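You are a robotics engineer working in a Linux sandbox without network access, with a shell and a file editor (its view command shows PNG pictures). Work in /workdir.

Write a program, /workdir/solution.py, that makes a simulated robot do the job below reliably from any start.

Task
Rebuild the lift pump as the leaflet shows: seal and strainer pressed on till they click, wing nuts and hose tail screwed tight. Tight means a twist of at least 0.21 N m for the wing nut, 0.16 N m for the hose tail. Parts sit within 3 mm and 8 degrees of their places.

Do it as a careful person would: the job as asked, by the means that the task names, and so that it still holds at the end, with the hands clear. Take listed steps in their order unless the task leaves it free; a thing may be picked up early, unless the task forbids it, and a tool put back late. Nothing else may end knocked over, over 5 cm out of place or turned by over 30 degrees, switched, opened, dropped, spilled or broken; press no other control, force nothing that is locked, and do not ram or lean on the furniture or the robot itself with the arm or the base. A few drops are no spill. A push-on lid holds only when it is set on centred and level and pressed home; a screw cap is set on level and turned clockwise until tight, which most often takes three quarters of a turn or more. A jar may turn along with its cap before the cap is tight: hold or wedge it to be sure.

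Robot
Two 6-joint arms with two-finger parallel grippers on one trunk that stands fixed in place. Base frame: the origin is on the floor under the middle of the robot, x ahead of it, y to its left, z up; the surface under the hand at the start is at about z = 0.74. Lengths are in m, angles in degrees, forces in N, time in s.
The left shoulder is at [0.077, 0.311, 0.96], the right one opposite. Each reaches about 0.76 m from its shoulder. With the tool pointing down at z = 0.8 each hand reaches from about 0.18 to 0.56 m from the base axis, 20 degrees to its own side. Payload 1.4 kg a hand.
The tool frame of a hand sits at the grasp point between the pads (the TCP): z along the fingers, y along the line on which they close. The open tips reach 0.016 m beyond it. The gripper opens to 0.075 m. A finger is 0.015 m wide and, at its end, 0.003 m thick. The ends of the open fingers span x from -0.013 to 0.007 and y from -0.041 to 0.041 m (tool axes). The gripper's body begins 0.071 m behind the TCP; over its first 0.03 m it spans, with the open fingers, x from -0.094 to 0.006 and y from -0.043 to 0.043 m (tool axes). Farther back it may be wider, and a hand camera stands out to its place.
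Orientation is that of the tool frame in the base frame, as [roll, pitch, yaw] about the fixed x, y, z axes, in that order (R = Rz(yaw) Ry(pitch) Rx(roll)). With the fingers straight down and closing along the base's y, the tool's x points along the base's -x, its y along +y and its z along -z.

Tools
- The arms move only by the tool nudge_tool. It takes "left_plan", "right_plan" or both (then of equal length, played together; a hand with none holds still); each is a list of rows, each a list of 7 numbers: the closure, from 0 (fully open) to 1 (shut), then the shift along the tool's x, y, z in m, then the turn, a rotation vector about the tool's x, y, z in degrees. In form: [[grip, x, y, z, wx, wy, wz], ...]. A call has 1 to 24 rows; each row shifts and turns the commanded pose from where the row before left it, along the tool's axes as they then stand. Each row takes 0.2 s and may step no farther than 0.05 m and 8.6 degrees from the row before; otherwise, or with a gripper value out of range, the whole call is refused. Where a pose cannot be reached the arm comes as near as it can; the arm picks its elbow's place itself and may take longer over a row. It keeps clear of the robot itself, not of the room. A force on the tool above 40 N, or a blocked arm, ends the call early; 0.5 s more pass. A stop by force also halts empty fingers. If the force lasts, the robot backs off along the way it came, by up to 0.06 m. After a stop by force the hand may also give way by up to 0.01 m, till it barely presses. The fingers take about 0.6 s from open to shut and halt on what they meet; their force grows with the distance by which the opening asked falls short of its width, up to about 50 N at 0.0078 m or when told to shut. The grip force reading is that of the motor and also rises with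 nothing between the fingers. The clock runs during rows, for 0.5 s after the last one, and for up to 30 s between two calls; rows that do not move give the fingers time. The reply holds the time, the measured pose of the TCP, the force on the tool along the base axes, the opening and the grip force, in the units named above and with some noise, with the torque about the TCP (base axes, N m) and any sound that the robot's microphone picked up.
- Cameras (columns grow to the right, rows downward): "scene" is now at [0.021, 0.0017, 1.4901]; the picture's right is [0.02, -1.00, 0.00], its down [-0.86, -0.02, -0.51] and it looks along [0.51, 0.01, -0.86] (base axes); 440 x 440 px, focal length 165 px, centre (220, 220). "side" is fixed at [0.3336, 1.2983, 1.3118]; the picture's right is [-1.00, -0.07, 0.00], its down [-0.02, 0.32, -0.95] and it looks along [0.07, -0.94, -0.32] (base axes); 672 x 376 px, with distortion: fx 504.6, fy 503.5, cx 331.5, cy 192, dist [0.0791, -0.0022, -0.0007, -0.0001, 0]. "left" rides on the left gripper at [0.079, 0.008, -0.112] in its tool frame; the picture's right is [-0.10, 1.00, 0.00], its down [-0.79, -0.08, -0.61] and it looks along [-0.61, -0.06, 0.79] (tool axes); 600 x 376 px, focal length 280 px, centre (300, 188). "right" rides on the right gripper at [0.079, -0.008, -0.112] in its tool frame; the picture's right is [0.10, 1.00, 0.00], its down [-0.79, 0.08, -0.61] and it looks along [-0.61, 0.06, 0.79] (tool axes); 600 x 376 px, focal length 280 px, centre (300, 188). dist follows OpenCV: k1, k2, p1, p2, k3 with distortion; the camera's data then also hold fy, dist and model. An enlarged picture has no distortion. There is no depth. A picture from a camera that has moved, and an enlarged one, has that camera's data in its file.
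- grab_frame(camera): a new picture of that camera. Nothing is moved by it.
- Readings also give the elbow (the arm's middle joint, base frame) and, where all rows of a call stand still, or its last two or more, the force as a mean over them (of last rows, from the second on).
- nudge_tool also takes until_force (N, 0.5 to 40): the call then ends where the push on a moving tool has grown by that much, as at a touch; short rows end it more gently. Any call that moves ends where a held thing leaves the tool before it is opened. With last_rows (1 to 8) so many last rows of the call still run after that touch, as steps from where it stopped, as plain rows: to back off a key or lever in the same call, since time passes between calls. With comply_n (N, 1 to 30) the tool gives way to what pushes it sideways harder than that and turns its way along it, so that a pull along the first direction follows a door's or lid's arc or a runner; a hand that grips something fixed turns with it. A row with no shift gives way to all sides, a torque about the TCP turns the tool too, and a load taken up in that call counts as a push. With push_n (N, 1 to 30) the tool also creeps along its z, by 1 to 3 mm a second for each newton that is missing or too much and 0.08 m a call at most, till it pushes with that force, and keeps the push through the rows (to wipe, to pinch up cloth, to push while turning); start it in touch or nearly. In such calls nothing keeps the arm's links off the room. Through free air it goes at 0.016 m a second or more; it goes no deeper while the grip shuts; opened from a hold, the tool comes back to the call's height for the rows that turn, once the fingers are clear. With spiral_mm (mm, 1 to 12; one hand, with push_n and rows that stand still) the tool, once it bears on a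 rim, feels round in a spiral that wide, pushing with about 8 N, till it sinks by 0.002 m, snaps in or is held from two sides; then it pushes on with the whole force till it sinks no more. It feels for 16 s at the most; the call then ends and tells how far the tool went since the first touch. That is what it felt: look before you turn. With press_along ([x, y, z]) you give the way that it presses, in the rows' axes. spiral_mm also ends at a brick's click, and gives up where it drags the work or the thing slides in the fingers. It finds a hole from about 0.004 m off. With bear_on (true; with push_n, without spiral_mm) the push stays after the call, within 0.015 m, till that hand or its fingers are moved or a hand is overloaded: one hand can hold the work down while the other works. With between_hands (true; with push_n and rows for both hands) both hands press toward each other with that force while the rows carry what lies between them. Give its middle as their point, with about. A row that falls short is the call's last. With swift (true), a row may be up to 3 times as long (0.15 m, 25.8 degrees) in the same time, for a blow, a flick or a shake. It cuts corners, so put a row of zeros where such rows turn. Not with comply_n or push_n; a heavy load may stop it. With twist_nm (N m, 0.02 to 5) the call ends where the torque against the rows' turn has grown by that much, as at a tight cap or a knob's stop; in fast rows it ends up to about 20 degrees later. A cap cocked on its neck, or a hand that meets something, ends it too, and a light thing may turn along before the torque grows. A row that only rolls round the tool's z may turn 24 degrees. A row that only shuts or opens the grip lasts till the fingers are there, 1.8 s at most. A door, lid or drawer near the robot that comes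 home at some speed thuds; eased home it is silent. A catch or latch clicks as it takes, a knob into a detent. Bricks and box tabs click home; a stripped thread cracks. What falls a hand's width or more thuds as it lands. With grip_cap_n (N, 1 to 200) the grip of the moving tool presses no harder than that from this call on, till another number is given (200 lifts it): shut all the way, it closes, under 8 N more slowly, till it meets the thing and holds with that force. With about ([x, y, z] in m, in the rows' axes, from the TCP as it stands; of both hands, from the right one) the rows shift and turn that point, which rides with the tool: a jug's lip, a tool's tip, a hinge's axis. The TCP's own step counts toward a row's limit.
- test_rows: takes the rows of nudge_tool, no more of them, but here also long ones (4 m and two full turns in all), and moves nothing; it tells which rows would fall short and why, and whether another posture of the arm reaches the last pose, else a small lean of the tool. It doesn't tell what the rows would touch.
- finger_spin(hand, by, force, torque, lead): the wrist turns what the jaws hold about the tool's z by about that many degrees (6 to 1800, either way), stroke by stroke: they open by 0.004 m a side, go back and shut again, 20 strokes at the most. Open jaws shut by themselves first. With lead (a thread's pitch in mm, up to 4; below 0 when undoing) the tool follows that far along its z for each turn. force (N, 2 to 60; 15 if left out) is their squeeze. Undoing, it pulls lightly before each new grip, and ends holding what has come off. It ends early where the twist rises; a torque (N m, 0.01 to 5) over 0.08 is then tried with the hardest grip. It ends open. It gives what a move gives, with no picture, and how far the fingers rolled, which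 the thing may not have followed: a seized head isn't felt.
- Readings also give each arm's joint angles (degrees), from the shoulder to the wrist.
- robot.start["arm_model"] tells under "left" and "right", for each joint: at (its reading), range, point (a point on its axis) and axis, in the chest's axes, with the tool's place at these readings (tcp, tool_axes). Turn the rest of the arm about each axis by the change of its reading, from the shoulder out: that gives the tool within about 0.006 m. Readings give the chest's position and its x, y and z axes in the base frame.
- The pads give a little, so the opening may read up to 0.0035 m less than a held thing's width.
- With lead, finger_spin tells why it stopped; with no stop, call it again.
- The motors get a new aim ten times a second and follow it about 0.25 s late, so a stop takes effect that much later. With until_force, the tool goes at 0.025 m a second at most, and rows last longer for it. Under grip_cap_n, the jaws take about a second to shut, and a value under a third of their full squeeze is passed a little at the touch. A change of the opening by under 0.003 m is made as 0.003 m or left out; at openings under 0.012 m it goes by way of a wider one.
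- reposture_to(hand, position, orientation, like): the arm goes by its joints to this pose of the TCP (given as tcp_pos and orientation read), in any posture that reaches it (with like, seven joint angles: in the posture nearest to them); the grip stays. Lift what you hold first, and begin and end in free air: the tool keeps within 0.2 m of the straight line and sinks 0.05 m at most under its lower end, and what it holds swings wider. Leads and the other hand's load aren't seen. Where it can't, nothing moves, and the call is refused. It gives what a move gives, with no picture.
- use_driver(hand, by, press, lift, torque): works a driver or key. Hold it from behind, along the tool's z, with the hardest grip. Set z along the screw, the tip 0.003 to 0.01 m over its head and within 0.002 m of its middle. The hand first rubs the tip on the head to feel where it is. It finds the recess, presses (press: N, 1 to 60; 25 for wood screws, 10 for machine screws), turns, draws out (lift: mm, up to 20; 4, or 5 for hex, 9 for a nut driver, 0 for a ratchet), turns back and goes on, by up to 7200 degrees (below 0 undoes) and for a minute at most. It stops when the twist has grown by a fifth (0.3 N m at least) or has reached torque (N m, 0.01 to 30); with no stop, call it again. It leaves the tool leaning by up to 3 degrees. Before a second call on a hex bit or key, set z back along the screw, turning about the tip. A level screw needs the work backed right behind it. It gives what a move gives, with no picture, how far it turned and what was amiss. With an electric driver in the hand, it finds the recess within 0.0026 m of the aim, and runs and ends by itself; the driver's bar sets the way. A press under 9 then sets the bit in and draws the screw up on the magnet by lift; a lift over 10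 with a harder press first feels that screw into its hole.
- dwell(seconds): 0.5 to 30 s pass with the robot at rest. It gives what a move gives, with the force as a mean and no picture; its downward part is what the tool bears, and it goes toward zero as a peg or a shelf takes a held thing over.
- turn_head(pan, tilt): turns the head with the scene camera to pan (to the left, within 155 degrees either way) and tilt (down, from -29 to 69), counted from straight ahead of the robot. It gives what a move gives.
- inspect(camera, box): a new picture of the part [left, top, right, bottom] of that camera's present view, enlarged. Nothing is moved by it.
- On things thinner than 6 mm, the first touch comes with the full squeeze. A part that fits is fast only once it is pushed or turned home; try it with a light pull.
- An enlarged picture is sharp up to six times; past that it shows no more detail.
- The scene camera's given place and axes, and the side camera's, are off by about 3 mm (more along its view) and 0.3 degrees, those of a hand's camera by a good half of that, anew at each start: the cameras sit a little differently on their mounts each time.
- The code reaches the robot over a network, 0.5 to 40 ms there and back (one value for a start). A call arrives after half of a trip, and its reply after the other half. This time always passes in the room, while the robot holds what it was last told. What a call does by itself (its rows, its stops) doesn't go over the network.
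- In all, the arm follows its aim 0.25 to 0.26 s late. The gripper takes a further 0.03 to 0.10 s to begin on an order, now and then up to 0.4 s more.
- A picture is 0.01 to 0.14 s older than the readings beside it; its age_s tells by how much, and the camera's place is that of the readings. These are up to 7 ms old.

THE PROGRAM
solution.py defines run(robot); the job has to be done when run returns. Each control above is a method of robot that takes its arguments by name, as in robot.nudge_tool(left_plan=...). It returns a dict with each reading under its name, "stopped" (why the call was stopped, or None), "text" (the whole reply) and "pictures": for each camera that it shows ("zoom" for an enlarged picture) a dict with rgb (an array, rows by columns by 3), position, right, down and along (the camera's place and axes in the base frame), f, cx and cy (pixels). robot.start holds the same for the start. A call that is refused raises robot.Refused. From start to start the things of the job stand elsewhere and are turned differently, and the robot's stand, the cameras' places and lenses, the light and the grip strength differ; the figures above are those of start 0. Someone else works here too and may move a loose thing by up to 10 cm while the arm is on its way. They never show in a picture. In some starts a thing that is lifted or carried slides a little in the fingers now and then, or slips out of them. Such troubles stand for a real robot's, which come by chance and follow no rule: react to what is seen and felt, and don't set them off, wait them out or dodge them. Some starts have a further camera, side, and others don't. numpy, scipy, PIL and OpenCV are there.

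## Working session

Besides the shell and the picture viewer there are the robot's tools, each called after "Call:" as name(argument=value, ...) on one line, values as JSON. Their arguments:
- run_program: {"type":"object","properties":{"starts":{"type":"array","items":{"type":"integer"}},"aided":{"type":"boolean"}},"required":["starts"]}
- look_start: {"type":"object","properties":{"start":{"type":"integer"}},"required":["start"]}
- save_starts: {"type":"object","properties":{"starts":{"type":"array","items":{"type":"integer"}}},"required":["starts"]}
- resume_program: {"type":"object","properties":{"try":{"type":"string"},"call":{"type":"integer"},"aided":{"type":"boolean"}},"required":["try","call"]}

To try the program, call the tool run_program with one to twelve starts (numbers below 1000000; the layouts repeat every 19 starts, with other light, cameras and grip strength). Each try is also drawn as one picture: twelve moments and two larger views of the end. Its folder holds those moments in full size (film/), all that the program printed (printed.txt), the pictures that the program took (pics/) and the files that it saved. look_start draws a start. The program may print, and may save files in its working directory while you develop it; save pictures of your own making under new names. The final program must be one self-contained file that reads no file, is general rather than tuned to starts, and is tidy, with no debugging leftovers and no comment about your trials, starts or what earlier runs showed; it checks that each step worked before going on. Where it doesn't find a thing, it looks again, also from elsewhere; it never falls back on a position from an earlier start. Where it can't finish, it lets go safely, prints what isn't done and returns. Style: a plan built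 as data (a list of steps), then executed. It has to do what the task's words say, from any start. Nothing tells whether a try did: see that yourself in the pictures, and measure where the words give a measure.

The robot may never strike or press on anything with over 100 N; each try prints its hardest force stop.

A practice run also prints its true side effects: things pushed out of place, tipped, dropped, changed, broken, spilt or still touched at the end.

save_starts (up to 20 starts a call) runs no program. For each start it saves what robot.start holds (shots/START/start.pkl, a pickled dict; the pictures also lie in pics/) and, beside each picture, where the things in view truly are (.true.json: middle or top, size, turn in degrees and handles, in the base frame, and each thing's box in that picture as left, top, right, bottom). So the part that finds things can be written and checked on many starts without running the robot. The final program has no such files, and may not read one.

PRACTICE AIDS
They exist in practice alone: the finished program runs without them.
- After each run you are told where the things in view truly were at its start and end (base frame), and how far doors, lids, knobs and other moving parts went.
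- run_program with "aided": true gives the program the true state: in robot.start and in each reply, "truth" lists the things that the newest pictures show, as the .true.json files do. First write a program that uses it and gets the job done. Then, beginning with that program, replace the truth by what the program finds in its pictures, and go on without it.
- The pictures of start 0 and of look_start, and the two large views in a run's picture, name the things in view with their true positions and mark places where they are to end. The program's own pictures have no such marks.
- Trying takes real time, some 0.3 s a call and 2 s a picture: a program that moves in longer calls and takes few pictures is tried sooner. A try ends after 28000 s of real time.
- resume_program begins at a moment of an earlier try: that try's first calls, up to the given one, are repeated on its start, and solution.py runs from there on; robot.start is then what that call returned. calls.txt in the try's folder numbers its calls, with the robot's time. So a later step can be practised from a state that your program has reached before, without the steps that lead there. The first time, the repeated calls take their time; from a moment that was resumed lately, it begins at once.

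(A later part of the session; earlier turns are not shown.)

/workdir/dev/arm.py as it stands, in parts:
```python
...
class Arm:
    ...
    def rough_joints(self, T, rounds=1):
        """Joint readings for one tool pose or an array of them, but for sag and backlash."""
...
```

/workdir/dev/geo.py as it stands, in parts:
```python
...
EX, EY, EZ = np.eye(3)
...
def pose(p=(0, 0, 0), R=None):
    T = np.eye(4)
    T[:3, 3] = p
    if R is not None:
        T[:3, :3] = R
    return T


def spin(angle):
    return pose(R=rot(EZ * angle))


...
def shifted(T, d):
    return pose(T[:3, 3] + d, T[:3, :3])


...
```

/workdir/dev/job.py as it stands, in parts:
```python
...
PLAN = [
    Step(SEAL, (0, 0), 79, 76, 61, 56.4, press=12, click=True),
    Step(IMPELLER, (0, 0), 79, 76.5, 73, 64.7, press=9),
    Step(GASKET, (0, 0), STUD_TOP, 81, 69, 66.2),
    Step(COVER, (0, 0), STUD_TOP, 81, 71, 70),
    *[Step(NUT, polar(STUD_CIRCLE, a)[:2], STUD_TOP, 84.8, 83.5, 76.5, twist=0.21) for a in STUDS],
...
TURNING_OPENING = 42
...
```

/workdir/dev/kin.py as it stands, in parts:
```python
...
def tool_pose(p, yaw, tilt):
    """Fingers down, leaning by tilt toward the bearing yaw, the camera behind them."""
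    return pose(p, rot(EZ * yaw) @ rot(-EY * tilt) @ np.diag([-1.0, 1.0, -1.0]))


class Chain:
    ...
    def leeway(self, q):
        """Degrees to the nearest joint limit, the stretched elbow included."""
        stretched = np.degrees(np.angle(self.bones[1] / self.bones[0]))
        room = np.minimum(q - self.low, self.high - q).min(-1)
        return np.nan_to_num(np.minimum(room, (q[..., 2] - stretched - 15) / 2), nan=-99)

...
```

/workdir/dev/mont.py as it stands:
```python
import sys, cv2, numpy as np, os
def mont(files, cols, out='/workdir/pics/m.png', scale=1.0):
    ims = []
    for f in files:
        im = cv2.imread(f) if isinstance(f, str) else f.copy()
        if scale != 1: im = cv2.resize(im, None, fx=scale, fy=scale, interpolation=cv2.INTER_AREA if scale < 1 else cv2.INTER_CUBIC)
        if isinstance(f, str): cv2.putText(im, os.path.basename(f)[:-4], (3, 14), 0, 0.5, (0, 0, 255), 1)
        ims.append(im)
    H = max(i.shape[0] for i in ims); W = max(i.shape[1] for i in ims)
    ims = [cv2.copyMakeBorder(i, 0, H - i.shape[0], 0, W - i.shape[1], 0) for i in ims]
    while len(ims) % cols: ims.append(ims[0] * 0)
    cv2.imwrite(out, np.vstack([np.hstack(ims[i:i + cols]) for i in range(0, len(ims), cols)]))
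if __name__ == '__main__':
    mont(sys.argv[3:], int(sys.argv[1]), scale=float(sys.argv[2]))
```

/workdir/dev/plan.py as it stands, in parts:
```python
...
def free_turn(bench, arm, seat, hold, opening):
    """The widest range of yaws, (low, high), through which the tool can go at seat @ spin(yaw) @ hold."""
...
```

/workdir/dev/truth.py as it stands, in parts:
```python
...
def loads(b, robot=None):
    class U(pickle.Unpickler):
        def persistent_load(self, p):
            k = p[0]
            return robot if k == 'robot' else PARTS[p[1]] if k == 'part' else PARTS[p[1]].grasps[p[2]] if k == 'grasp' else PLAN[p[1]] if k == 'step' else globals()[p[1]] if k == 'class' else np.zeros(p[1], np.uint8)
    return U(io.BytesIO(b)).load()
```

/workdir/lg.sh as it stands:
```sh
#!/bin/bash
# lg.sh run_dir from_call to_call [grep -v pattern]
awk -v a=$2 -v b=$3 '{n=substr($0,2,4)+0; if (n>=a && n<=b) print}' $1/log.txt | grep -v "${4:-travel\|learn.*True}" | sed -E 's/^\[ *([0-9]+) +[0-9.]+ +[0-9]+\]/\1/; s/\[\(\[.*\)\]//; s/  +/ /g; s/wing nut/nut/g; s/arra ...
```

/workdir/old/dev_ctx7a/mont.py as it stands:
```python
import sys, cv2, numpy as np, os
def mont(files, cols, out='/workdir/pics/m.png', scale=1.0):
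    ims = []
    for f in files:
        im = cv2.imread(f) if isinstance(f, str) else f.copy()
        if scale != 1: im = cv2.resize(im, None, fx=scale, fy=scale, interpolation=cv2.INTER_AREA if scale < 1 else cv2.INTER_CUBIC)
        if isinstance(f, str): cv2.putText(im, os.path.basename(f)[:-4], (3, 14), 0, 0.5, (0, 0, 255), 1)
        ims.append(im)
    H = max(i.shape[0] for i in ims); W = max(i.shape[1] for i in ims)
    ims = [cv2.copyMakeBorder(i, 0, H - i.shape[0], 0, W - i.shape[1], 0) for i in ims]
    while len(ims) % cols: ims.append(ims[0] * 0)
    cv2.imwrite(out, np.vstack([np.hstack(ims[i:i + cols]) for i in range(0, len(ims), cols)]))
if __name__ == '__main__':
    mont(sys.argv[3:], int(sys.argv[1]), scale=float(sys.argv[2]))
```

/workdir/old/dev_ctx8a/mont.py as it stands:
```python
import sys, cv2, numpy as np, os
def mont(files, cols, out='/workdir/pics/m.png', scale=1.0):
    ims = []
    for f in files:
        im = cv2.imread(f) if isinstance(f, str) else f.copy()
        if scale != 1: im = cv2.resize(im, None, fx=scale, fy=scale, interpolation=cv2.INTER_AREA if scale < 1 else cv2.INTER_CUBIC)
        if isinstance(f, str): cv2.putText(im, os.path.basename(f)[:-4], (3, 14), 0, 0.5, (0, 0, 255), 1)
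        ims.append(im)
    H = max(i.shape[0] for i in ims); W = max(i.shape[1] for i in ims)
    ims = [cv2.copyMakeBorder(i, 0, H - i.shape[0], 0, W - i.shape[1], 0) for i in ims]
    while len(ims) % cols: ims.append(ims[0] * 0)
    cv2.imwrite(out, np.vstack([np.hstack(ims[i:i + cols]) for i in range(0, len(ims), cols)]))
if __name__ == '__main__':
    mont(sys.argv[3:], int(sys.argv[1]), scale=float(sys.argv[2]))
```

```bash
cd /workdir && cat dev/vw.py dev/truth.py | head -80; cat > t51.py <<'E'
from t44 import *
job = loads(open('runs/031_start34/ck_5_0.pkl','rb').read())['job']; b = job.bench
print(b.board[:3,3], b.leaflet[:2,3])
for arm in job.arms: print(arm.hand, arm.error[:6].round(1), arm.error[18:24].round(1), arm.error[36:].round(2), arm.chain.low, arm.chain.high, np.degrees(np.angle(arm.chain.bones[1] / arm.chain.bones[0])))
for step in (PLAN[5], PLAN[6], PLAN[9]):
  seat = job.seat(step); print(seat[:3,3])
  for arm in job.arms:
    out = []
    for tilt in range(10, 66, 5):
        hold = tool_pose(7.5 * EZ, 0, tilt) @ pose((1.5 - tilt / 8, 0, -13))
        low, high = free_turn(b, arm, shifted(seat, 3 * EZ), hold, TURNING_OPENING)
        yaws = np.arange(-180, 180, 5); T = seat @ np.array([spin(y) for y in yaws]) @ hold
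        lee = arm.chain.leeway(arm.rough_joints(T))
        out.append('%d:%d..%d(%d|%d)' % (tilt, low, high, (lee > 4).sum() * 5, (lee > 0).sum() * 5))
    print(arm.hand, ' '.join(out))
E
python3 t51.py
```

```text
import sys; sys.path.insert(0,'/workdir/dev')
from off import *
BYNAME = {p.name: p for p in PARTS}
def all_views():
    out = {}
    for f in sorted(glob.glob('/workdir/runs/0[23]*_start*/views.pkl')): out[int(f.split('start')[1].split('/')[0])] = f
    return dict(sorted(out.items()))

NAMES = {'shaft seal': SEAL, 'pump impeller': IMPELLER, 'pump gasket': GASKET, 'pump cover': COVER, 'wing nut': NUT, 'inlet strainer': STRAINER, 'valve poppet': POPPET, 'hose tail': TAIL}
import pickle, io
def loads(b, robot=None):
    class U(pickle.Unpickler):
        def persistent_load(self, p):
            k = p[0]
            return robot if k == 'robot' else PARTS[p[1]] if k == 'part' else PARTS[p[1]].grasps[p[2]] if k == 'grasp' else PLAN[p[1]] if k == 'step' else globals()[p[1]] if k == 'class' else np.zeros(p[1], np.uint8)
    return U(io.BytesIO(b)).load()
[545.2   22.91 754.  ] [747.17 -11.69]
left [-0.  -0.4  0.5 -1.6  0.2 -0.5] [-4.8  4.3  0.1  0.1 -0.4  0. ] [-0.03 -0.   -0.01  0.05 -0.02  0.02  0.04 -0.04  0.  ] [-148.  -88.    2.  -88.    2. -118.] [173. 118. 175.  88. 178. 118.] 13.76935633733781
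right [-0.1  0.5  0.  -3.4  0.5  0.3] [-13.9   5.5  -0.8   0.3  -1.7   0.1] [ 0.   -0.05 -0.05  0.28 -0.25 -0.13  0.03  0.24 -0.01] [-148.  -88.    2.  -88.    2. -118.] [173. 118. 175.  88. 178. 118.] 13.773843397894161
[583.37  44.8  830.5 ]
left 10:0..0(0|0) 15:0..0(0|0) 20:0..0(0|0) 25:0..0(0|0) 30:-25..-25(55|70) 35:-60..9(85|95) 40:-70..19(105|110) 45:-75..24(115|120) 50:-80..29(120|125) 55:-85..34(125|130) 60:-85..34(130|135) 65:-15..34(135|135)
right 10:0..0(0|0) 15:0..0(0|0) 20:0..0(0|0) 25:0..0(0|0) 30:0..0(0|0) 35:0..0(0|0) 40:0..0(40|60) 45:8..58(70|80) 50:-6..68(85|90) 55:-11..78(100|100) 60:-16..83(105|110) 65:-11..73(110|115)
[507.16  45.01 830.5 ]
left 10:0..0(0|0) 15:0..0(105|145) 20:-84..25(145|160) 25:-94..35(155|165) 30:-99..40(155|165) 35:-99..40(155|165) 40:-104..45(160|165) 45:-104..45(160|165) 50:-104..45(160|165) 55:-104..45(155|165) 60:-104..45(155|160) 65:-104..45(155|155)
right 10:0..0(0|0) 15:0..0(0|0) 20:0..0(0|0) 25:0..0(30|65) 30:7..67(90|100) 35:-7..82(110|110) 40:-12..87(120|120) 45:-17..92(130|130) 50:-22..77(130|130) 55:-27..77(130|140) 60:-27..77(140|140) 65:-27..72(140|140)
[545.37  84.91 830.4 ]
left 10:0..0(0|0) 15:0..0(0|25) 20:-48..1(95|120) 25:-73..26(125|135) 30:-83..36(135|145) 35:-88..41(145|150) 40:-88..41(145|155) 45:-93..46(150|155) 50:-93..46(150|155) 55:-93..46(150|155) 60:-93..46(150|155) 65:-93..46(150|155)
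right 10:0..0(0|0) 15:0..0(0|0) 20:0..0(0|0) 25:0..0(0|0) 30:0..0(0|0) 35:0..0(0|15) 40:23..53(55|65) 45:8..68(80|85) 50:-1..78(90|100) 55:-6..83(105|110) 60:-11..88(110|115) 65:-16..93(115|120)
```

```bash
cd /workdir && W=120 ./lg.sh runs/031_start34 372 462 "travel\|learn.*True\|sight True\|grip\|<nudge"
```

```text
372 lag 0.29 twist 0.07 open 12.7 wring -0.16
372 tighten 0
375 on seat nut True 0.44 [ -0.15 -0.03 2.19 -0.33 -1.62 155.09] 5. ] yaw 85 tilt 40 side 0 [] o069
377 !! run Stopped stopped in row 8 (right hand): the torque grew by the amount asked; the commanded pose is now the mea
378 lag 0.78 twist 0.12 open 28.5 wring -0.05
379 lag 1.09 twist 0.09 open 28.5 wring 0.02
380 lag 1.04 twist 0.13 open 28.5 wring 0.01
381 lag 1.37 twist 0.18 open 28.5 wring 0.08
382 lag 1.58 twist 0.18 open 28.5 wring 0.13
383 lag 1.72 twist 0.32 open 28.5 wring 0.16
384 lag 1.62 twist 0.10 open 28.5 wring 0.14
385 lag 0.92 twist 0.14 open 28.5 wring -0.02
386 lag 0.96 twist 0.05 open 28.5 wring -0.01
387 lag 0.74 twist 0.07 open 28.5 wring -0.06
388 lag 0.80 twist 0.08 open 28.5 wring -0.04
389 lag 0.51 twist -0.03 open 28.5 wring -0.11
390 lag 0.51 twist -0.02 open 41.5 wring -0.11
391 tighten 0.1615742978681678
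394 on seat nut True 0.41 [-0.04 0.02 1.79 0.16 -0.96 59.41] 5.8] yaw 85 tilt 40 side 0 [] o070
396 lag 0.38 twist 0.06 open 12.7 wring -0.14
396 tighten 0
399 on seat nut True 0.46 [ -0.18 -0.01 1.92 -0.07 -1.46 154.99] .5] yaw 85 tilt 40 side -0 [] o071
401 lag 0.69 twist 0.05 open 28.5 wring -0.07
401 tighten 0
404 on seat nut True 0.28 [ 0.11 -0.01 1.66 1.22 -1.26 79.68] .3] yaw 85 tilt 40 side -0 [] o072
406 lag 0.61 twist 0.10 open 12.1 wring -0.09
406 tighten 0
409 on seat nut True 0.43 [ -0.03 0.18 0.73 0.12 0.68 137.04] 4.7] yaw 85 tilt 40 side 0 [] o073
411 !! run Stopped stopped in row 8 (right hand): the torque grew by the amount asked; the commanded pose is now the mea
412 lag 1.13 twist 0.05 open 28.5 wring 0.03
413 lag 1.18 twist 0.05 open 28.5 wring 0.04
414 lag 0.85 twist 0.03 open 28.5 wring -0.03
415 lag 0.71 twist 0.05 open 28.5 wring -0.07
416 lag 1.42 twist 0.06 open 28.5 wring 0.09
417 lag 0.68 twist 0.00 open 28.5 wring -0.07
418 lag 0.49 twist 0.03 open 41.5 wring -0.12
419 tighten 0.09466063358294008
422 on seat nut True 0.42 [-0. 0.12 1.53 0.36 -0.96 61.25] .2] yaw 85 tilt 40 side -0 [] o074
424 !! run Stopped stopped in row 9 (right hand): the torque grew by the amount asked; the commanded pose is now the mea
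425 lag 1.28 twist 0.10 open 12.7 wring 0.06
426 lag 1.08 twist 0.04 open 12.7 wring 0.02
427 lag 1.08 twist 0.05 open 12.4 wring 0.02
428 lag 0.91 twist 0.04 open 12.1 wring -0.02
429 lag 1.28 twist 0.19 open 12.1 wring 0.06
430 lag 1.28 twist 0.07 open 12.1 wring 0.06
431 lag 1.83 twist 0.10 open 12.1 wring 0.18
432 lag 0.31 twist 0.04 open 12.1 wring -0.15
433 lag 0.71 twist 0.01 open 41.8 wring -0.07
434 tighten 0.18
437 on seat nut True 0.48 [ 0.13 -0.06 1.09 0.22 -1.43 166.05] .5] yaw 85 tilt 40 side -0 [] o075
439 !! run Stopped stopped in row 2 (right hand): the torque grew by the amount asked; the commanded pose is now the mea
440 lag 1.48 twist 0.21 open 28.5 wring 0.11
441 lag 2.29 twist 0.22 open 28.5 wring 0.29
442 lag 2.49 twist 0.47 open 28.5 wring 0.34
443 lag 0.24 twist -0.06 open 28.5 wring -0.17
444 lag 0.22 twist -0.04 open 41.5 wring -0.18
445 tighten 0.34038567291302274
448 on seat nut True 0.46 [ 0.09 0.02 1.15 0.11 -1.39 154.69] .2] yaw 85 tilt 40 side -0 [] o076
450 lag 1.50 twist 0.25 open 28.5 wring 0.12
451 lag 2.08 twist 0.23 open 28.5 wring 0.25
452 lag 2.22 twist 0.46 open 28.5 wring 0.28
453 lag 1.99 twist 0.31 open 28.2 wring 0.23
454 lag 1.59 twist 0.18 open 28.2 wring 0.14
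455 lag 1.41 twist 0.19 open 27.9 wring 0.09
456 lag 0.78 twist 0.05 open 27.6 wring -0.05
457 lag 0.34 twist 0.01 open 27.0 wring -0.15
458 lag -0.13 twist -0.06 open 27.0 wring -0.26
459 lag -0.14 twist 0.03 open 42.2 wring -0.26
459 tighten 0.27844979650720053
462 on seat nut True 0.41 [ 0.16 -0.23 0.89 -0.7 -0.6 150.17] 6.6] yaw 37 tilt 40 side 0 [] o077
462 STEP 5 nut again 0
462 LOCATE nut
```

```bash
cd /workdir && W=210 ./lg.sh runs/031_start35 125 145 "learn.*True";  W=210 ./lg.sh runs/031_start35 204 270 "learn.*True\|grip"
```

```text
125 on seat impeller True 0.49 [-0.02 0.13 0.54 0.04 -0.09 -0.05] 4] yaw -45 tilt 15 side -0 [] o019
125 STEP 2 gasket again 0
125 LOCATE gasket
125 travel left p [380.6 197.4 858.2] yaw -18 tilt -0 side 0
129 sight True gasket mid [376.6 198.5 764. ] tilt 0 yaw 0 moved [-0.19 -0.47 0.24 -0.03 -0.13 -0.02] ['0.69/0.74/0.88', '0.69/0.74/0.88'] [] o020
129 choose ('left', 'p [336.5 221.4 777.4] yaw -30 tilt 10 side 0', 'w 16/32', ([ 0. , 0. , 12.5]), 'direct', '', 'c2 1.1s')
130 travel left p [336.5 221.4 822.4] yaw -30 tilt 10 side 0
132 sight True gasket mid [376.9 198.5 764.2] tilt 0 yaw 0 moved [ 0.3 0.02 0.2 -0.04 0.04 0.04] ['0.72/0.66/0.76'] o021
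132 choose ('left', 'p [336.8 221.4 777.6] yaw -30 tilt 10 side 0', 'w 16/32', ([ 0. , 0. , 12.5]), 'direct', '', 'c2 0.2s')
132 TAKE gasket mid [376.9 198.5 764.2] tilt 0 yaw 0
135 sight True gasket mid [377.2 198.1 764.4] tilt 0 yaw 0 moved [ 0.28 -0.39 0.15 -0.21 -0.05 -0.09] ['0.58/0.68/0.60'] o022
136 grip left 0.0 -> 13.0
137 <nudge_tool {}> stopped in row 4 (left hand): the held thing left the tool; the commanded pose is now the measured one
137 !! run Stopped stopped in row 4 (left hand): the held thing left the tool; the commanded pose is now the measured one 
137 RECOVER
141 STEP 2 gasket again 1
141 LOCATE gasket
204 on seat cover True 0.65 [-0.36 -0.21 0.03 0.32 -0.34 -0. ] 8.6] yaw 30 tilt 9 side -0 [] o037
204 STEP 4 nut again 0
204 LOCATE nut
205 travel left p [454.2 126.2 854.8] yaw -24 tilt 10 side 0
209 sight True nut mid [462.1 121.9 761. ] tilt 90 yaw 12 moved [-2.03 -0.55 -0.46 -4.74 2.35 4.3 ] ['0.33/0.63/0.50', '0.33/0.62/0.54'] [] o038
209 choose ('right', 'p [464.2 111.2 768.7] yaw 101 tilt 50 side -0', 'w 29/45', ([ 1, 0, 11]), 'detour', '', 'c25 0.6s')
210 travel right p [464.2 111.2 813.7] yaw 101 tilt 50 side -0
213 sight True nut mid [460.8 122.4 760.5] tilt 90 yaw 9 moved [-0.92 0.57 -0.49 -1.2 5.48 -2.07] ['0.47/0.36/0.46'] o039
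213 choose ('right', 'p [463.3 111.7 768.3] yaw 99 tilt 50 side 5', 'w 29/45', ([ 1, 0, 11]), 'detour', '', 'c27 0.2s')
213 TAKE nut mid [460.8 122.4 760.5] tilt 90 yaw 9
216 sight True nut mid [462. 121.5 760.6] tilt 90 yaw 10 moved [ 1.08 -0.93 0.09 -0.01 1.2 0.5 ] ['0.41/0.19/0.31'] o040
220 held True nut 0.35 [-1.25 0.38 0.34 -0.03 -0.53 -0.48] open 27.9 world nut mid [463.3 122.1 797. ] tilt 91 yaw 10 [] o041
220 SET DOWN
220 travel right p [378.2 -78.9 802.6] yaw -47 tilt -30 side 0
221 <nudge_tool {}> stopped in row 4 (right hand): the held thing left the tool; the commanded pose is now the measured one
221 !! run Stopped stopped in row 4 (right hand): the held thing left the tool; the commanded pose is now the measured one 
221 RECOVER
225 STEP 4 nut again 1
225 LOCATE nut
226 travel right p [235.7 -50. 854.4] yaw 55 tilt -0 side 0
230 sight True nut mid [230.5 -57.4 760.8] tilt 90 yaw -76 moved [-0.04 -1.01 -0.14 -4.55 2.67 -0.01] ['0.44/0.66/0.65', '0.51/0.66/0.72'] [] o042
230 choose ('right', 'p [226.6 -58. 771.8] yaw 14 tilt 10 side -2', 'w 29/45', ([ 1, 0, 11]), 'detour', '', 'c34 0.2s')
231 travel right p [226.6 -58. 816.8] yaw 14 tilt 10 side -2
233 sight True nut mid [231.5 -57.4 760.5] tilt 90 yaw -76 moved [ 0.95 0.03 -0.34 -0.89 -0.28 -0.05] ['0.52/0.60/0.70'] o043
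233 choose ('right', 'p [227.4 -57.8 771.5] yaw 14 tilt -0 side -3', 'w 29/45', ([-1, 0, 11]), 'detour', '', 'c35 0.3s')
233 TAKE nut mid [231.5 -57.4 760.5] tilt 90 yaw -76
236 sight True nut mid [231.4 -57.3 760.2] tilt 90 yaw -76 moved [-0.02 0.14 -0.24 2.04 0.08 0.16] ['0.50/0.42/0.57'] o044
240 held True nut 0.47 [-1.37 0.5 -0.2 -1.33 -0.36 -1.36] open 28.1 world nut mid [232.1 -57.6 798.7] tilt 90 yaw -75 [] o045
240 SET DOWN
240 travel right p [396.2 -78.9 796.8] yaw 43 tilt -0 side 0
248 set down nut mid [400. -75. 761.] tilt 90 yaw -46
248 LOCATE nut
249 travel right p [393.5 -78.6 854. ] yaw 33 tilt 10 side 0
253 sight True nut mid [400.2 -76.1 760.9] tilt 90 yaw -46 moved [ 0.19 -1.12 -0.08 -1.21 -1.41 -0.18] ['0.53/0.65/0.74', '0.53/0.63/0.72'] [] o046
253 choose ('right', 'p [392.2 -83.5 768.7] yaw 44 tilt 50 side -2', 'w 29/45', ([ 1, 0, 11]), 'detour', '', 'c24 0.2s')
254 travel right p [392.2 -83.5 813.7] yaw 44 tilt 50 side -2
256 sight True nut mid [400.7 -75.9 760.5] tilt 89 yaw -45 moved [ 0.54 0.26 -0.49 -0.36 0.74 0.3 ] ['0.42/0.33/0.41'] o047
256 choose ('right', 'p [393.8 -82.4 770. ] yaw 45 tilt 49 side -2', 'w 29/45', ([ 3, 0, 11]), 'detour', '', 'c25 0.3s')
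256 TAKE nut mid [400.7 -75.9 760.5] tilt 89 yaw -45
259 sight True nut mid [401. -76.5 760.7] tilt 89 yaw -47 moved [ 0.43 -0.79 0.13 -0.67 -0.24 -1.45] ['0.43/0.13/0.33'] o048
262 held True nut 0.41 [-0.57 0.25 0.01 -0.84 -0.93 0.12] open 27.9 world nut mid [399.8 -75.5 798.5] tilt 90 yaw -44 [] o049
262 SET DOWN
262 travel right p [ 306.9 -102.2 801.1] yaw -17 tilt -30 side -0
270 set down nut mid [ 300. -100. 763.5] tilt 0 yaw -90
270 LOCATE nut
```

```bash
cd /workdir && W=210 ./lg.sh runs/031_start35 395 491 "learn.*True\|grip"
```

```text
395 on seat nut True 0.37 [ 0.03 0.09 0.4 0.82 -0.75 39.12] .7] yaw 16 tilt 15 side -1 [] o071
395 STEP 5 nut again 0
395 LOCATE nut
403 SURVEY board [342.11 23.33 754. ] 0.2 leaflet [535. 10.] -5 o072
403 strainer mid [509. -25.8 751. ] tilt 180 yaw 5
403 hose tail mid [458. 335.3 757.8] tilt 1 yaw 1
403 poppet mid [299.7 369. 759. ] tilt 0 yaw -4
403 nut mid [513. 158.5 749.5] tilt 0 yaw 16
403 runners-up [('hose tail', ([270., 201., 774.]))]
403 travel left p [490.8 165.1 840.1] yaw -17 tilt 20 side 0
406 sight False nut mid [513. 158.5 749.5] tilt 0 yaw 16 moved [0. 0. 0. 0. 0. 0.] ['0.16/0.37/0.23', '0.20/0.35/0.22'] [] o073
407 travel right p [ 216.8 -388.2 827.7] yaw -14 tilt -20 side 0
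410 travel left p [217.4 394.7 827.6] yaw 15 tilt -20 side 0
413 travel left p [413.9 63.2 848.2] yaw -115 tilt 10 side 0
415 travel right p [ 218.3 -196.3 827.7] yaw 17 tilt -20 side 0
418 travel right p [202.7 72.7 833. ] yaw -8 tilt -10 side 0
420 travel left p [217.1 204.3 827.6] yaw -15 tilt -20 side 0
423 travel right p [202.7 -63. 833. ] yaw 3 tilt -10 side 0
426 travel left p [333.9 90.6 839.9] yaw -83 tilt 40 side 0
429 travel right p [431.6 -52.5 844.1] yaw 95 tilt 10 side 0
432 travel left p [477.8 212.9 835.8] yaw -12 tilt -0 side 0
435 travel left p [488.9 159.1 840.2] yaw -18 tilt 20 side 0
438 sight False nut mid [511.3 152. 749.6] tilt 0 yaw 69 moved [0. 0. 0. 0. 0. 0.] ['0.12/0.32/0.17', '0.15/0.37/0.23'] [] o074
438 travel right p [ 466.8 -208.1 835.4] yaw 74 tilt 10 side 0
441 travel right p [344. -16.8 856.2] yaw 86 tilt 10 side 0
443 travel right p [ 294.9 -255.9 837. ] yaw 10 tilt -0 side 0
445 travel left p [478.1 299.5 835.8] yaw -0 tilt -0 side 0
448 travel left p [490.5 153.8 838.5] yaw -19 tilt 20 side 0
451 sight False nut mid [510.8 147.1 747.4] tilt 87 yaw -148 moved [0. 0. 0. 0. 0. 0.] ['0.08/0.24/0.05', '0.17/0.36/0.23'] [] o075
451 travel left p [288.2 279.9 847. ] yaw 13 tilt -10 side 0
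453 travel right p [ 312. -381.5 835.6] yaw -18 tilt -0 side 0
456 travel left p [312.8 387.2 837.9] yaw 19 tilt -0 side 0
459 travel right p [ 620.5 -339.4 819. ] yaw -4 tilt 40 side 0
462 travel right p [ 414.9 -364. 835.6] yaw -30 tilt -0 side 0
464 travel left p [526.9 346.4 835.8] yaw 6 tilt 10 side 0
467 travel left p [509.7 229.4 833.1] yaw -9 tilt 20 side 0
469 travel left p [492.1 155.3 837.8] yaw -18 tilt 20 side 0
472 sight False nut mid [513.3 149.3 747.6] tilt 87 yaw -137 moved [0. 0. 0. 0. 0. 0.] ['0.12/0.36/0.15', '0.16/0.37/0.23'] [] o076
472 travel right p [ 534.9 -331.1 832.6] yaw -4 tilt 20 side 0
475 travel right p [ 493.3 -229.5 827. ] yaw 9 tilt 30 side 0
477 travel left p [491.8 88. 833.1] yaw -26 tilt 20 side 0
480 travel left p [490.8 163.7 840.1] yaw -18 tilt 20 side 0
483 sight False nut mid [513.1 157. 749.6] tilt 0 yaw 34 moved [0. 0. 0. 0. 0. 0.] ['0.12/0.36/0.19', '0.16/0.35/0.21'] [] o077
483 travel left p [477.2 -37.4 827.7] yaw -39 tilt 30 side 0
485 travel left p [584.9 302.6 827.7] yaw 0 tilt 30 side 0
487 !! locate Trouble no nut is to be found 
487 RECOVER
491 STEP 5 nut again 1
491 LOCATE nut
```

```bash
cd /workdir && cat dev/find.py; python3 dev/mont.py 3 0.7 runs/031_start35/o073*.jpg runs/031_start35/o074*.jpg runs/031_start35/o075*.jpg runs/031_start35/o076*.jpg runs/031_start35/o077*.jpg runs/031_start35/o072*.jpg; ls runs/031_start35/pics | wc -l; sed -n 400,425p runs/031_start35/calls.txt | cut -c1-150
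```

```text
# ---------------------------------------------------------------- finding things

def overview(robot):
    """The scene camera's view of the table, put together from enlarged pieces."""
    wide = robot.grab_frame(camera='scene')['pictures']['scene']
    at, size, side, zoom = camera_pose(wide), np.array(wide['rgb'].shape[1::-1]), 88, 5
    corners = Picture(wide, at).project(grid((190, 800), (-480, 480), [TABLE_TOP]).reshape(-1, 3))
    low, high = np.clip([corners.min(0), corners.max(0)], 0, size).astype(int)
    count = np.minimum(np.ceil((high - low) / side).astype(int), size // side)
    left, top = np.minimum(low, size - side * count).tolist()

    def piece(u, v):
        rgb = robot.inspect(camera='scene', box=[u, v, u + side, v + side])['pictures']['zoom']['rgb']
        exposure = wide['rgb'][v:v + side, u:u + side].mean((0, 1)) / (rgb.mean((0, 1)) + 0.01)
        return cv2.resize(rgb, (zoom * side, zoom * side)) * exposure

    rgb = np.vstack([np.hstack([piece(left + side * i, top + side * j) for i in range(count[0])]) for j in range(count[1])])
    return Picture(dict(rgb=rgb, f=zoom * wide['f'], cx=zoom * (wide['cx'] - left), cy=zoom * (wide['cy'] - top)), at)


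def find_board(picture, others):
    """The kit's pose in the overview."""
    guesses = [pose((x, 0, BOARD_TOP)) @ spin(a) for x in (340, 440, 540) for a in (-12, -6, 0, 6, 12)]
    fits = []
    for _, T, guess in search(picture.shrunk(4), KIT, guesses, 36)[:3]:
        T = pose(picture.on_level(picture.project(T[:3, 3]), BOARD_TOP), guess[:3, :3])
        fits.append(fit([picture], KIT, T, T, spread((20, 20, 5), (0.5, 0.5, 5)), others, (24, 16, 10, 6, 4, 3)))
    best = max(fits, key=lambda result: result.share, default=None)
    if best is None or best.share < 0.4:
        raise Trouble('the kit is not to be seen')
    return best.T


def find_leaflet(picture, board):
    """The pose of the leaflet, which stands behind the kit; or None."""
    guesses = [pose((board[0, 3] + 175, y, TABLE_TOP)) @ spin(a) for y in (-90, 0, 90) for a in range(-15, 16, 3)]
    fits, others = [], [(KIT, board)]
    for _, T, guess in search(picture.shrunk(4), LEAFLET, guesses, 18, others)[:8]:
        T = pose(picture.on_level(picture.project(T[:3, 3]), TABLE_TOP), guess[:3, :3])
        fits.append(fit([picture], LEAFLET, T, T, spread((20, 20, 0.5), (0.2, 0.2, 5)), others, (24, 16, 10, 6, 4)))
    fits = [result for result in fits if result.share > 0.45 and BOARD.distance((inv(board) @ result.T)[None, :3, 3]) > 18]
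    return max(fits, key=lambda result: result.share).T if fits else None


def wood_colour(picture, board, others=()):
    X = apply(board, grid(range(-115, 116, 10), range(-280, 281, 10), [0]).reshape(-1, 3))
    X = X[picture.contains(X) & ~picture.hidden(X, [(PUMP, board), *others])]
    return np.median(picture.sample(picture.project(X)[None])[0], 0)


def likeness(bench, picture, part, others):
    """How much each pixel has the part's colour and not the ground's; nothing where other things are known to be."""
    tint, shade = picture.tint(picture.smooth), np.log((picture.smooth[..., 1] + 4) / (picture.wood[1] + 4))
    ground = 3.3
    for end in (np.array([0.27, -0.22]), bench.table_tint):
        along = np.clip(tint @ end / (end @ end), 0, 1.1)
        ground = np.minimum(ground, norm(tint - along[..., None] * end) / 0.045)
    like = 0.5 + 0.5 * np.tanh((ground ** 2 - norm((tint - part.tint) / part.tint_spread) ** 2) / 4)
    like *= np.clip(0.5 + 4 * np.minimum(shade - part.shades[0], part.shades[1] - shade), 0, 1)
    v, u = np.nonzero(like > 0.05)
    X = picture.on_level(np.c_[u, v], TABLE_TOP)
    known = np.zeros(like.shape, np.uint8)
    known[v, u] = ~bench.on_table(X - 10 * EX) | picture.hidden(X, others) | (bench.from_clutter(X) < 3)
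    return np.where(cv2.dilate(known, np.ones((3, 3))), 0, like).astype(np.float32)


def may_lean(bench, part, T):
    ring = bench.ground([apply(T, part.middle) + polar(part.radius + 3, a) for a in range(0, 360, 20)])
    return np.ptp(ring) > 1


def touch_down(bench, part, T, eye):
    """T slid along the line of sight till the part just touches what it lies on."""
    slides = np.arange(-12, 12.1, 0.75)[:, None] * unit(apply(T, part.middle) - eye)
    P = apply(T, part.points[::2]) + slides[:, None]
    gaps = bench.gaps(P.reshape(-1, 3)).reshape(len(slides), -1).min(1)
    return shifted(T, slides[(np.abs(gaps) + 0.1 * norm(slides)).argmin()])


def ways_to_lie(bench, picture, part, pixel):
    """Poses that a part may have whose middle shows at the pixel."""
    def lying(R, level):
        T = shifted(part.standing(R), level * EZ)
        middle = apply(T, part.middle)
        return shifted(T, picture.on_level(pixel, middle[2]) - middle)

    rests = [(rot(EZ * yaw) @ rot(EX * tilt) @ rot(EZ * roll), roll)
             for tilt, roll, _ in part.rests for yaw in range(0, 360 if tilt % 180 else part.period, 15)]
    middle = picture.on_level(pixel, TABLE_TOP + 15)
    ring = np.array([polar(part.radius + 3, a) for a in range(0, 360, 20)])
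    heights = bench.ground(middle + np.vstack([ring, 0.4 * ring, 0 * EZ]))
    poses = [lying(R, level) for level in np.unique(heights) for R, _ in rests]
    if np.ptp(heights) > 5:
        edge = np.cross(unit((heights[:len(ring)] > heights.min()) @ ring + 1e-6 * EX), EZ)
        poses += [lying(rot(edge * lean) @ R, heights.min())
                  for lean in range(15, int(1500 / part.radius), 15) for R, roll in rests if not roll]
    return poses


def read_marks(picture, part, T):
    """Of the poses that show the same outline as T, the one that the impeller's flat or the strainer's slots bear out."""
    def brightness(at, P):
        return np.log(picture.sample(picture.project(apply(at, P))[None])[0].sum(1) + 12)

    if part is IMPELLER:
        flat = grid((-1, 0, 1), [-3.5], [15]).reshape(-1, 3)
        return max((T @ spin(a) for a in range(0, 360, 60)), key=lambda at: brightness(at, flat).sum())
    if part is STRAINER and abs(T[2, 2]) > 0.7:
        flip = turned(np.eye(4), part.middle, 180 * EX)
        T = T if T[2, 2] > 0 else T @ flip
        ring = np.abs(np.fft.rfft(brightness(T, [polar(10, a, 22) for a in range(0, 360, 5)])))
        return T if ring[12] > 3 * np.median(ring[8:17]) + 0.3 else T @ flip
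    return T


class Sighting:
    """A pose of a part, with how well its edges (share) and its colour (overlap) bear it out."""

    def __init__(self, T, share=0.0, overlap=0.0, score=-1.0):
        self.T, self.share, self.overlap, self.score = T, share, overlap, score
        self.merit = share + overlap


def identify(bench, picture, part, guesses, reach, others):
    """The best Sighting of a part within reach (mm) of the guessed poses."""
    best, middle = Sighting(guesses[0]), apply(guesses[0], part.middle)
    if not picture.contains(middle):
        return best
    picture, scale = picture.cut(middle, 1.3 * part.radius + reach), picture.scale(middle)
    small = picture.shrunk(int(np.clip(round(part.radius * scale / 16), 1, 6)))
    like = likeness(bench, small, part, others)
    paint, others = (1.35 * like - 0.35) / 300, [*others, (BOARD, bench.board)]
    reaches = [int(np.clip(r * scale, 3, 14)) for r in (2.5, 1.8, 1.2, 0.7, 0.5)]

    def covered(T):
        uv, inside = small.silhouette(part, T)
        return uv[inside]

    def oddness(T):
        """What speaks against a pose: that the part leans, hovers or is sunk into the kit."""
        ground = bench.gaps(apply(T, part.points[::3])).min()
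        return min(0.15, part.leans(T[2, :3]).min() / 120) + np.clip(0.06 * (abs(ground) - 2.5), 0, 0.2)

    found, eye = [], picture.at[:3, 3]
    for score, T, guess in search(small, part.shape, guesses, reach * small.scale(middle), others, paint, covered)[:60]:
        ray, start = apply(T, part.middle) - eye, apply(guess, part.middle) - eye
        level = ray * (1, 1, 100)
        T = shifted(guess, ray * (level @ start) / (level @ ray) - start)
        found.append((oddness(T) - score, T))
    for _, T in sorted(found, key=lambda match: match[0])[:8]:
        lean = 1 if abs(T[2, 2]) > 0.99 else 4
        if may_lean(bench, part, T):
            T = fit([picture], part.shape, T, T, spread((10, 10, 4), (15, 15, 30)), others, reaches[:4]).T
            T, lean = touch_down(bench, part, T, eye), 5
        doubt = spread((10, 10, 0.8), (lean, lean, 30)) + spread(0, (0, 0, 8), T[:3, :3])
        result = fit([picture], part.shape, T, T, doubt, others, reaches)
        uv, inside = small.silhouette(part, result.T)
        values = ndimage.map_coordinates(like, uv[:, ::-1].T, order=1)
        inside &= ~small.hidden(small.on_level(uv, apply(result.T, part.middle)[2]), others)
        inside &= bench.from_clutter(small.on_level(uv, TABLE_TOP)) > 3
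        overlap = values[inside].sum() / (inside.sum() + values[~inside].sum() + 5)
        score = (1.35 * values[inside] - 0.35).sum() / 300 + result.share * result.count / (result.count + 20) - oddness(result.T)
        if score > best.score:
            best = Sighting(result.T, result.share, overlap, score)
    return best


def blobs(bench, picture, part, others):
    """Pixels at which much of a part's colour is gathered, the strongest first."""
    scale = picture.scale(picture.on_level(picture.size / 2, BOARD_TOP))
    small = picture.shrunk(max(1, int(scale * 2.5)))
    radius = part.radius * scale * small.f / picture.f
    mass = cv2.GaussianBlur(likeness(bench, small, part, others), (0, 0), 0.55 * radius, borderType=cv2.BORDER_CONSTANT)
    v, u = np.nonzero((mass == ndimage.maximum_filter(mass, int(1.5 * radius))) & (mass > 0.06))
    return (np.c_[u, v][np.argsort(-mass[v, u])] - small.c) * picture.f / small.f + picture.c


def spot(bench, picture, part, others, pixels):
    """Sightings of a kind of part, lying in any way, at the pixels; the surest first."""
    def seen_as(kind, pixel):
        return identify(bench, picture, kind, ways_to_lie(bench, picture, kind, pixel), 0.5 * kind.radius, others)

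    found = []
    for pixel in pixels:
        sighting = seen_as(part, pixel)
        if sighting.merit > 0.4 and (part not in LOOKALIKES or seen_as(LOOKALIKES[part], pixel).merit < sighting.merit + 0.05):
            found.append(sighting)
    return sorted(found, key=lambda sighting: -sighting.merit)


def trace(picture, part, guesses, reach, doubt, others):
    """The best Fit of a part's edges alone, within reach (mm) of the guessed poses."""
    middle = apply(guesses[0], part.middle)
    small = picture.shrunk(int(np.clip(picture.scale(middle) / 2.5, 1, 4)))
    found = search(small, part.shape, guesses, reach * small.scale(middle), others)[:3]
    fits = [fit([picture], part.shape, T, guess, doubt, others) for _, T, guess in found]
    return max(fits, key=lambda result: result.share * result.count / (result.count + 20), default=Fit(guesses[0]))
756
400 544.8 s inspect
401 544.8 s inspect
402 544.9 s inspect
403 544.9 s inspect
404 566.2 s nudge_tool
405 566.2 s grab_frame
406 566.3 s inspect
407 569.1 s nudge_tool
408 571.9 s nudge_tool
409 574.0 s nudge_tool
410 574.0 s inspect
411 576.7 s nudge_tool
412 578.8 s nudge_tool
413 578.8 s inspect
414 583.8 s nudge_tool
415 583.8 s inspect
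416 592.4 s nudge_tool
417 594.8 s nudge_tool
418 594.8 s inspect
419 598.5 s nudge_tool
420 598.6 s inspect
421 602.7 s nudge_tool
422 605.1 s nudge_tool
423 605.1 s inspect
424 610.4 s nudge_tool
425 613.1 s nudge_tool
```

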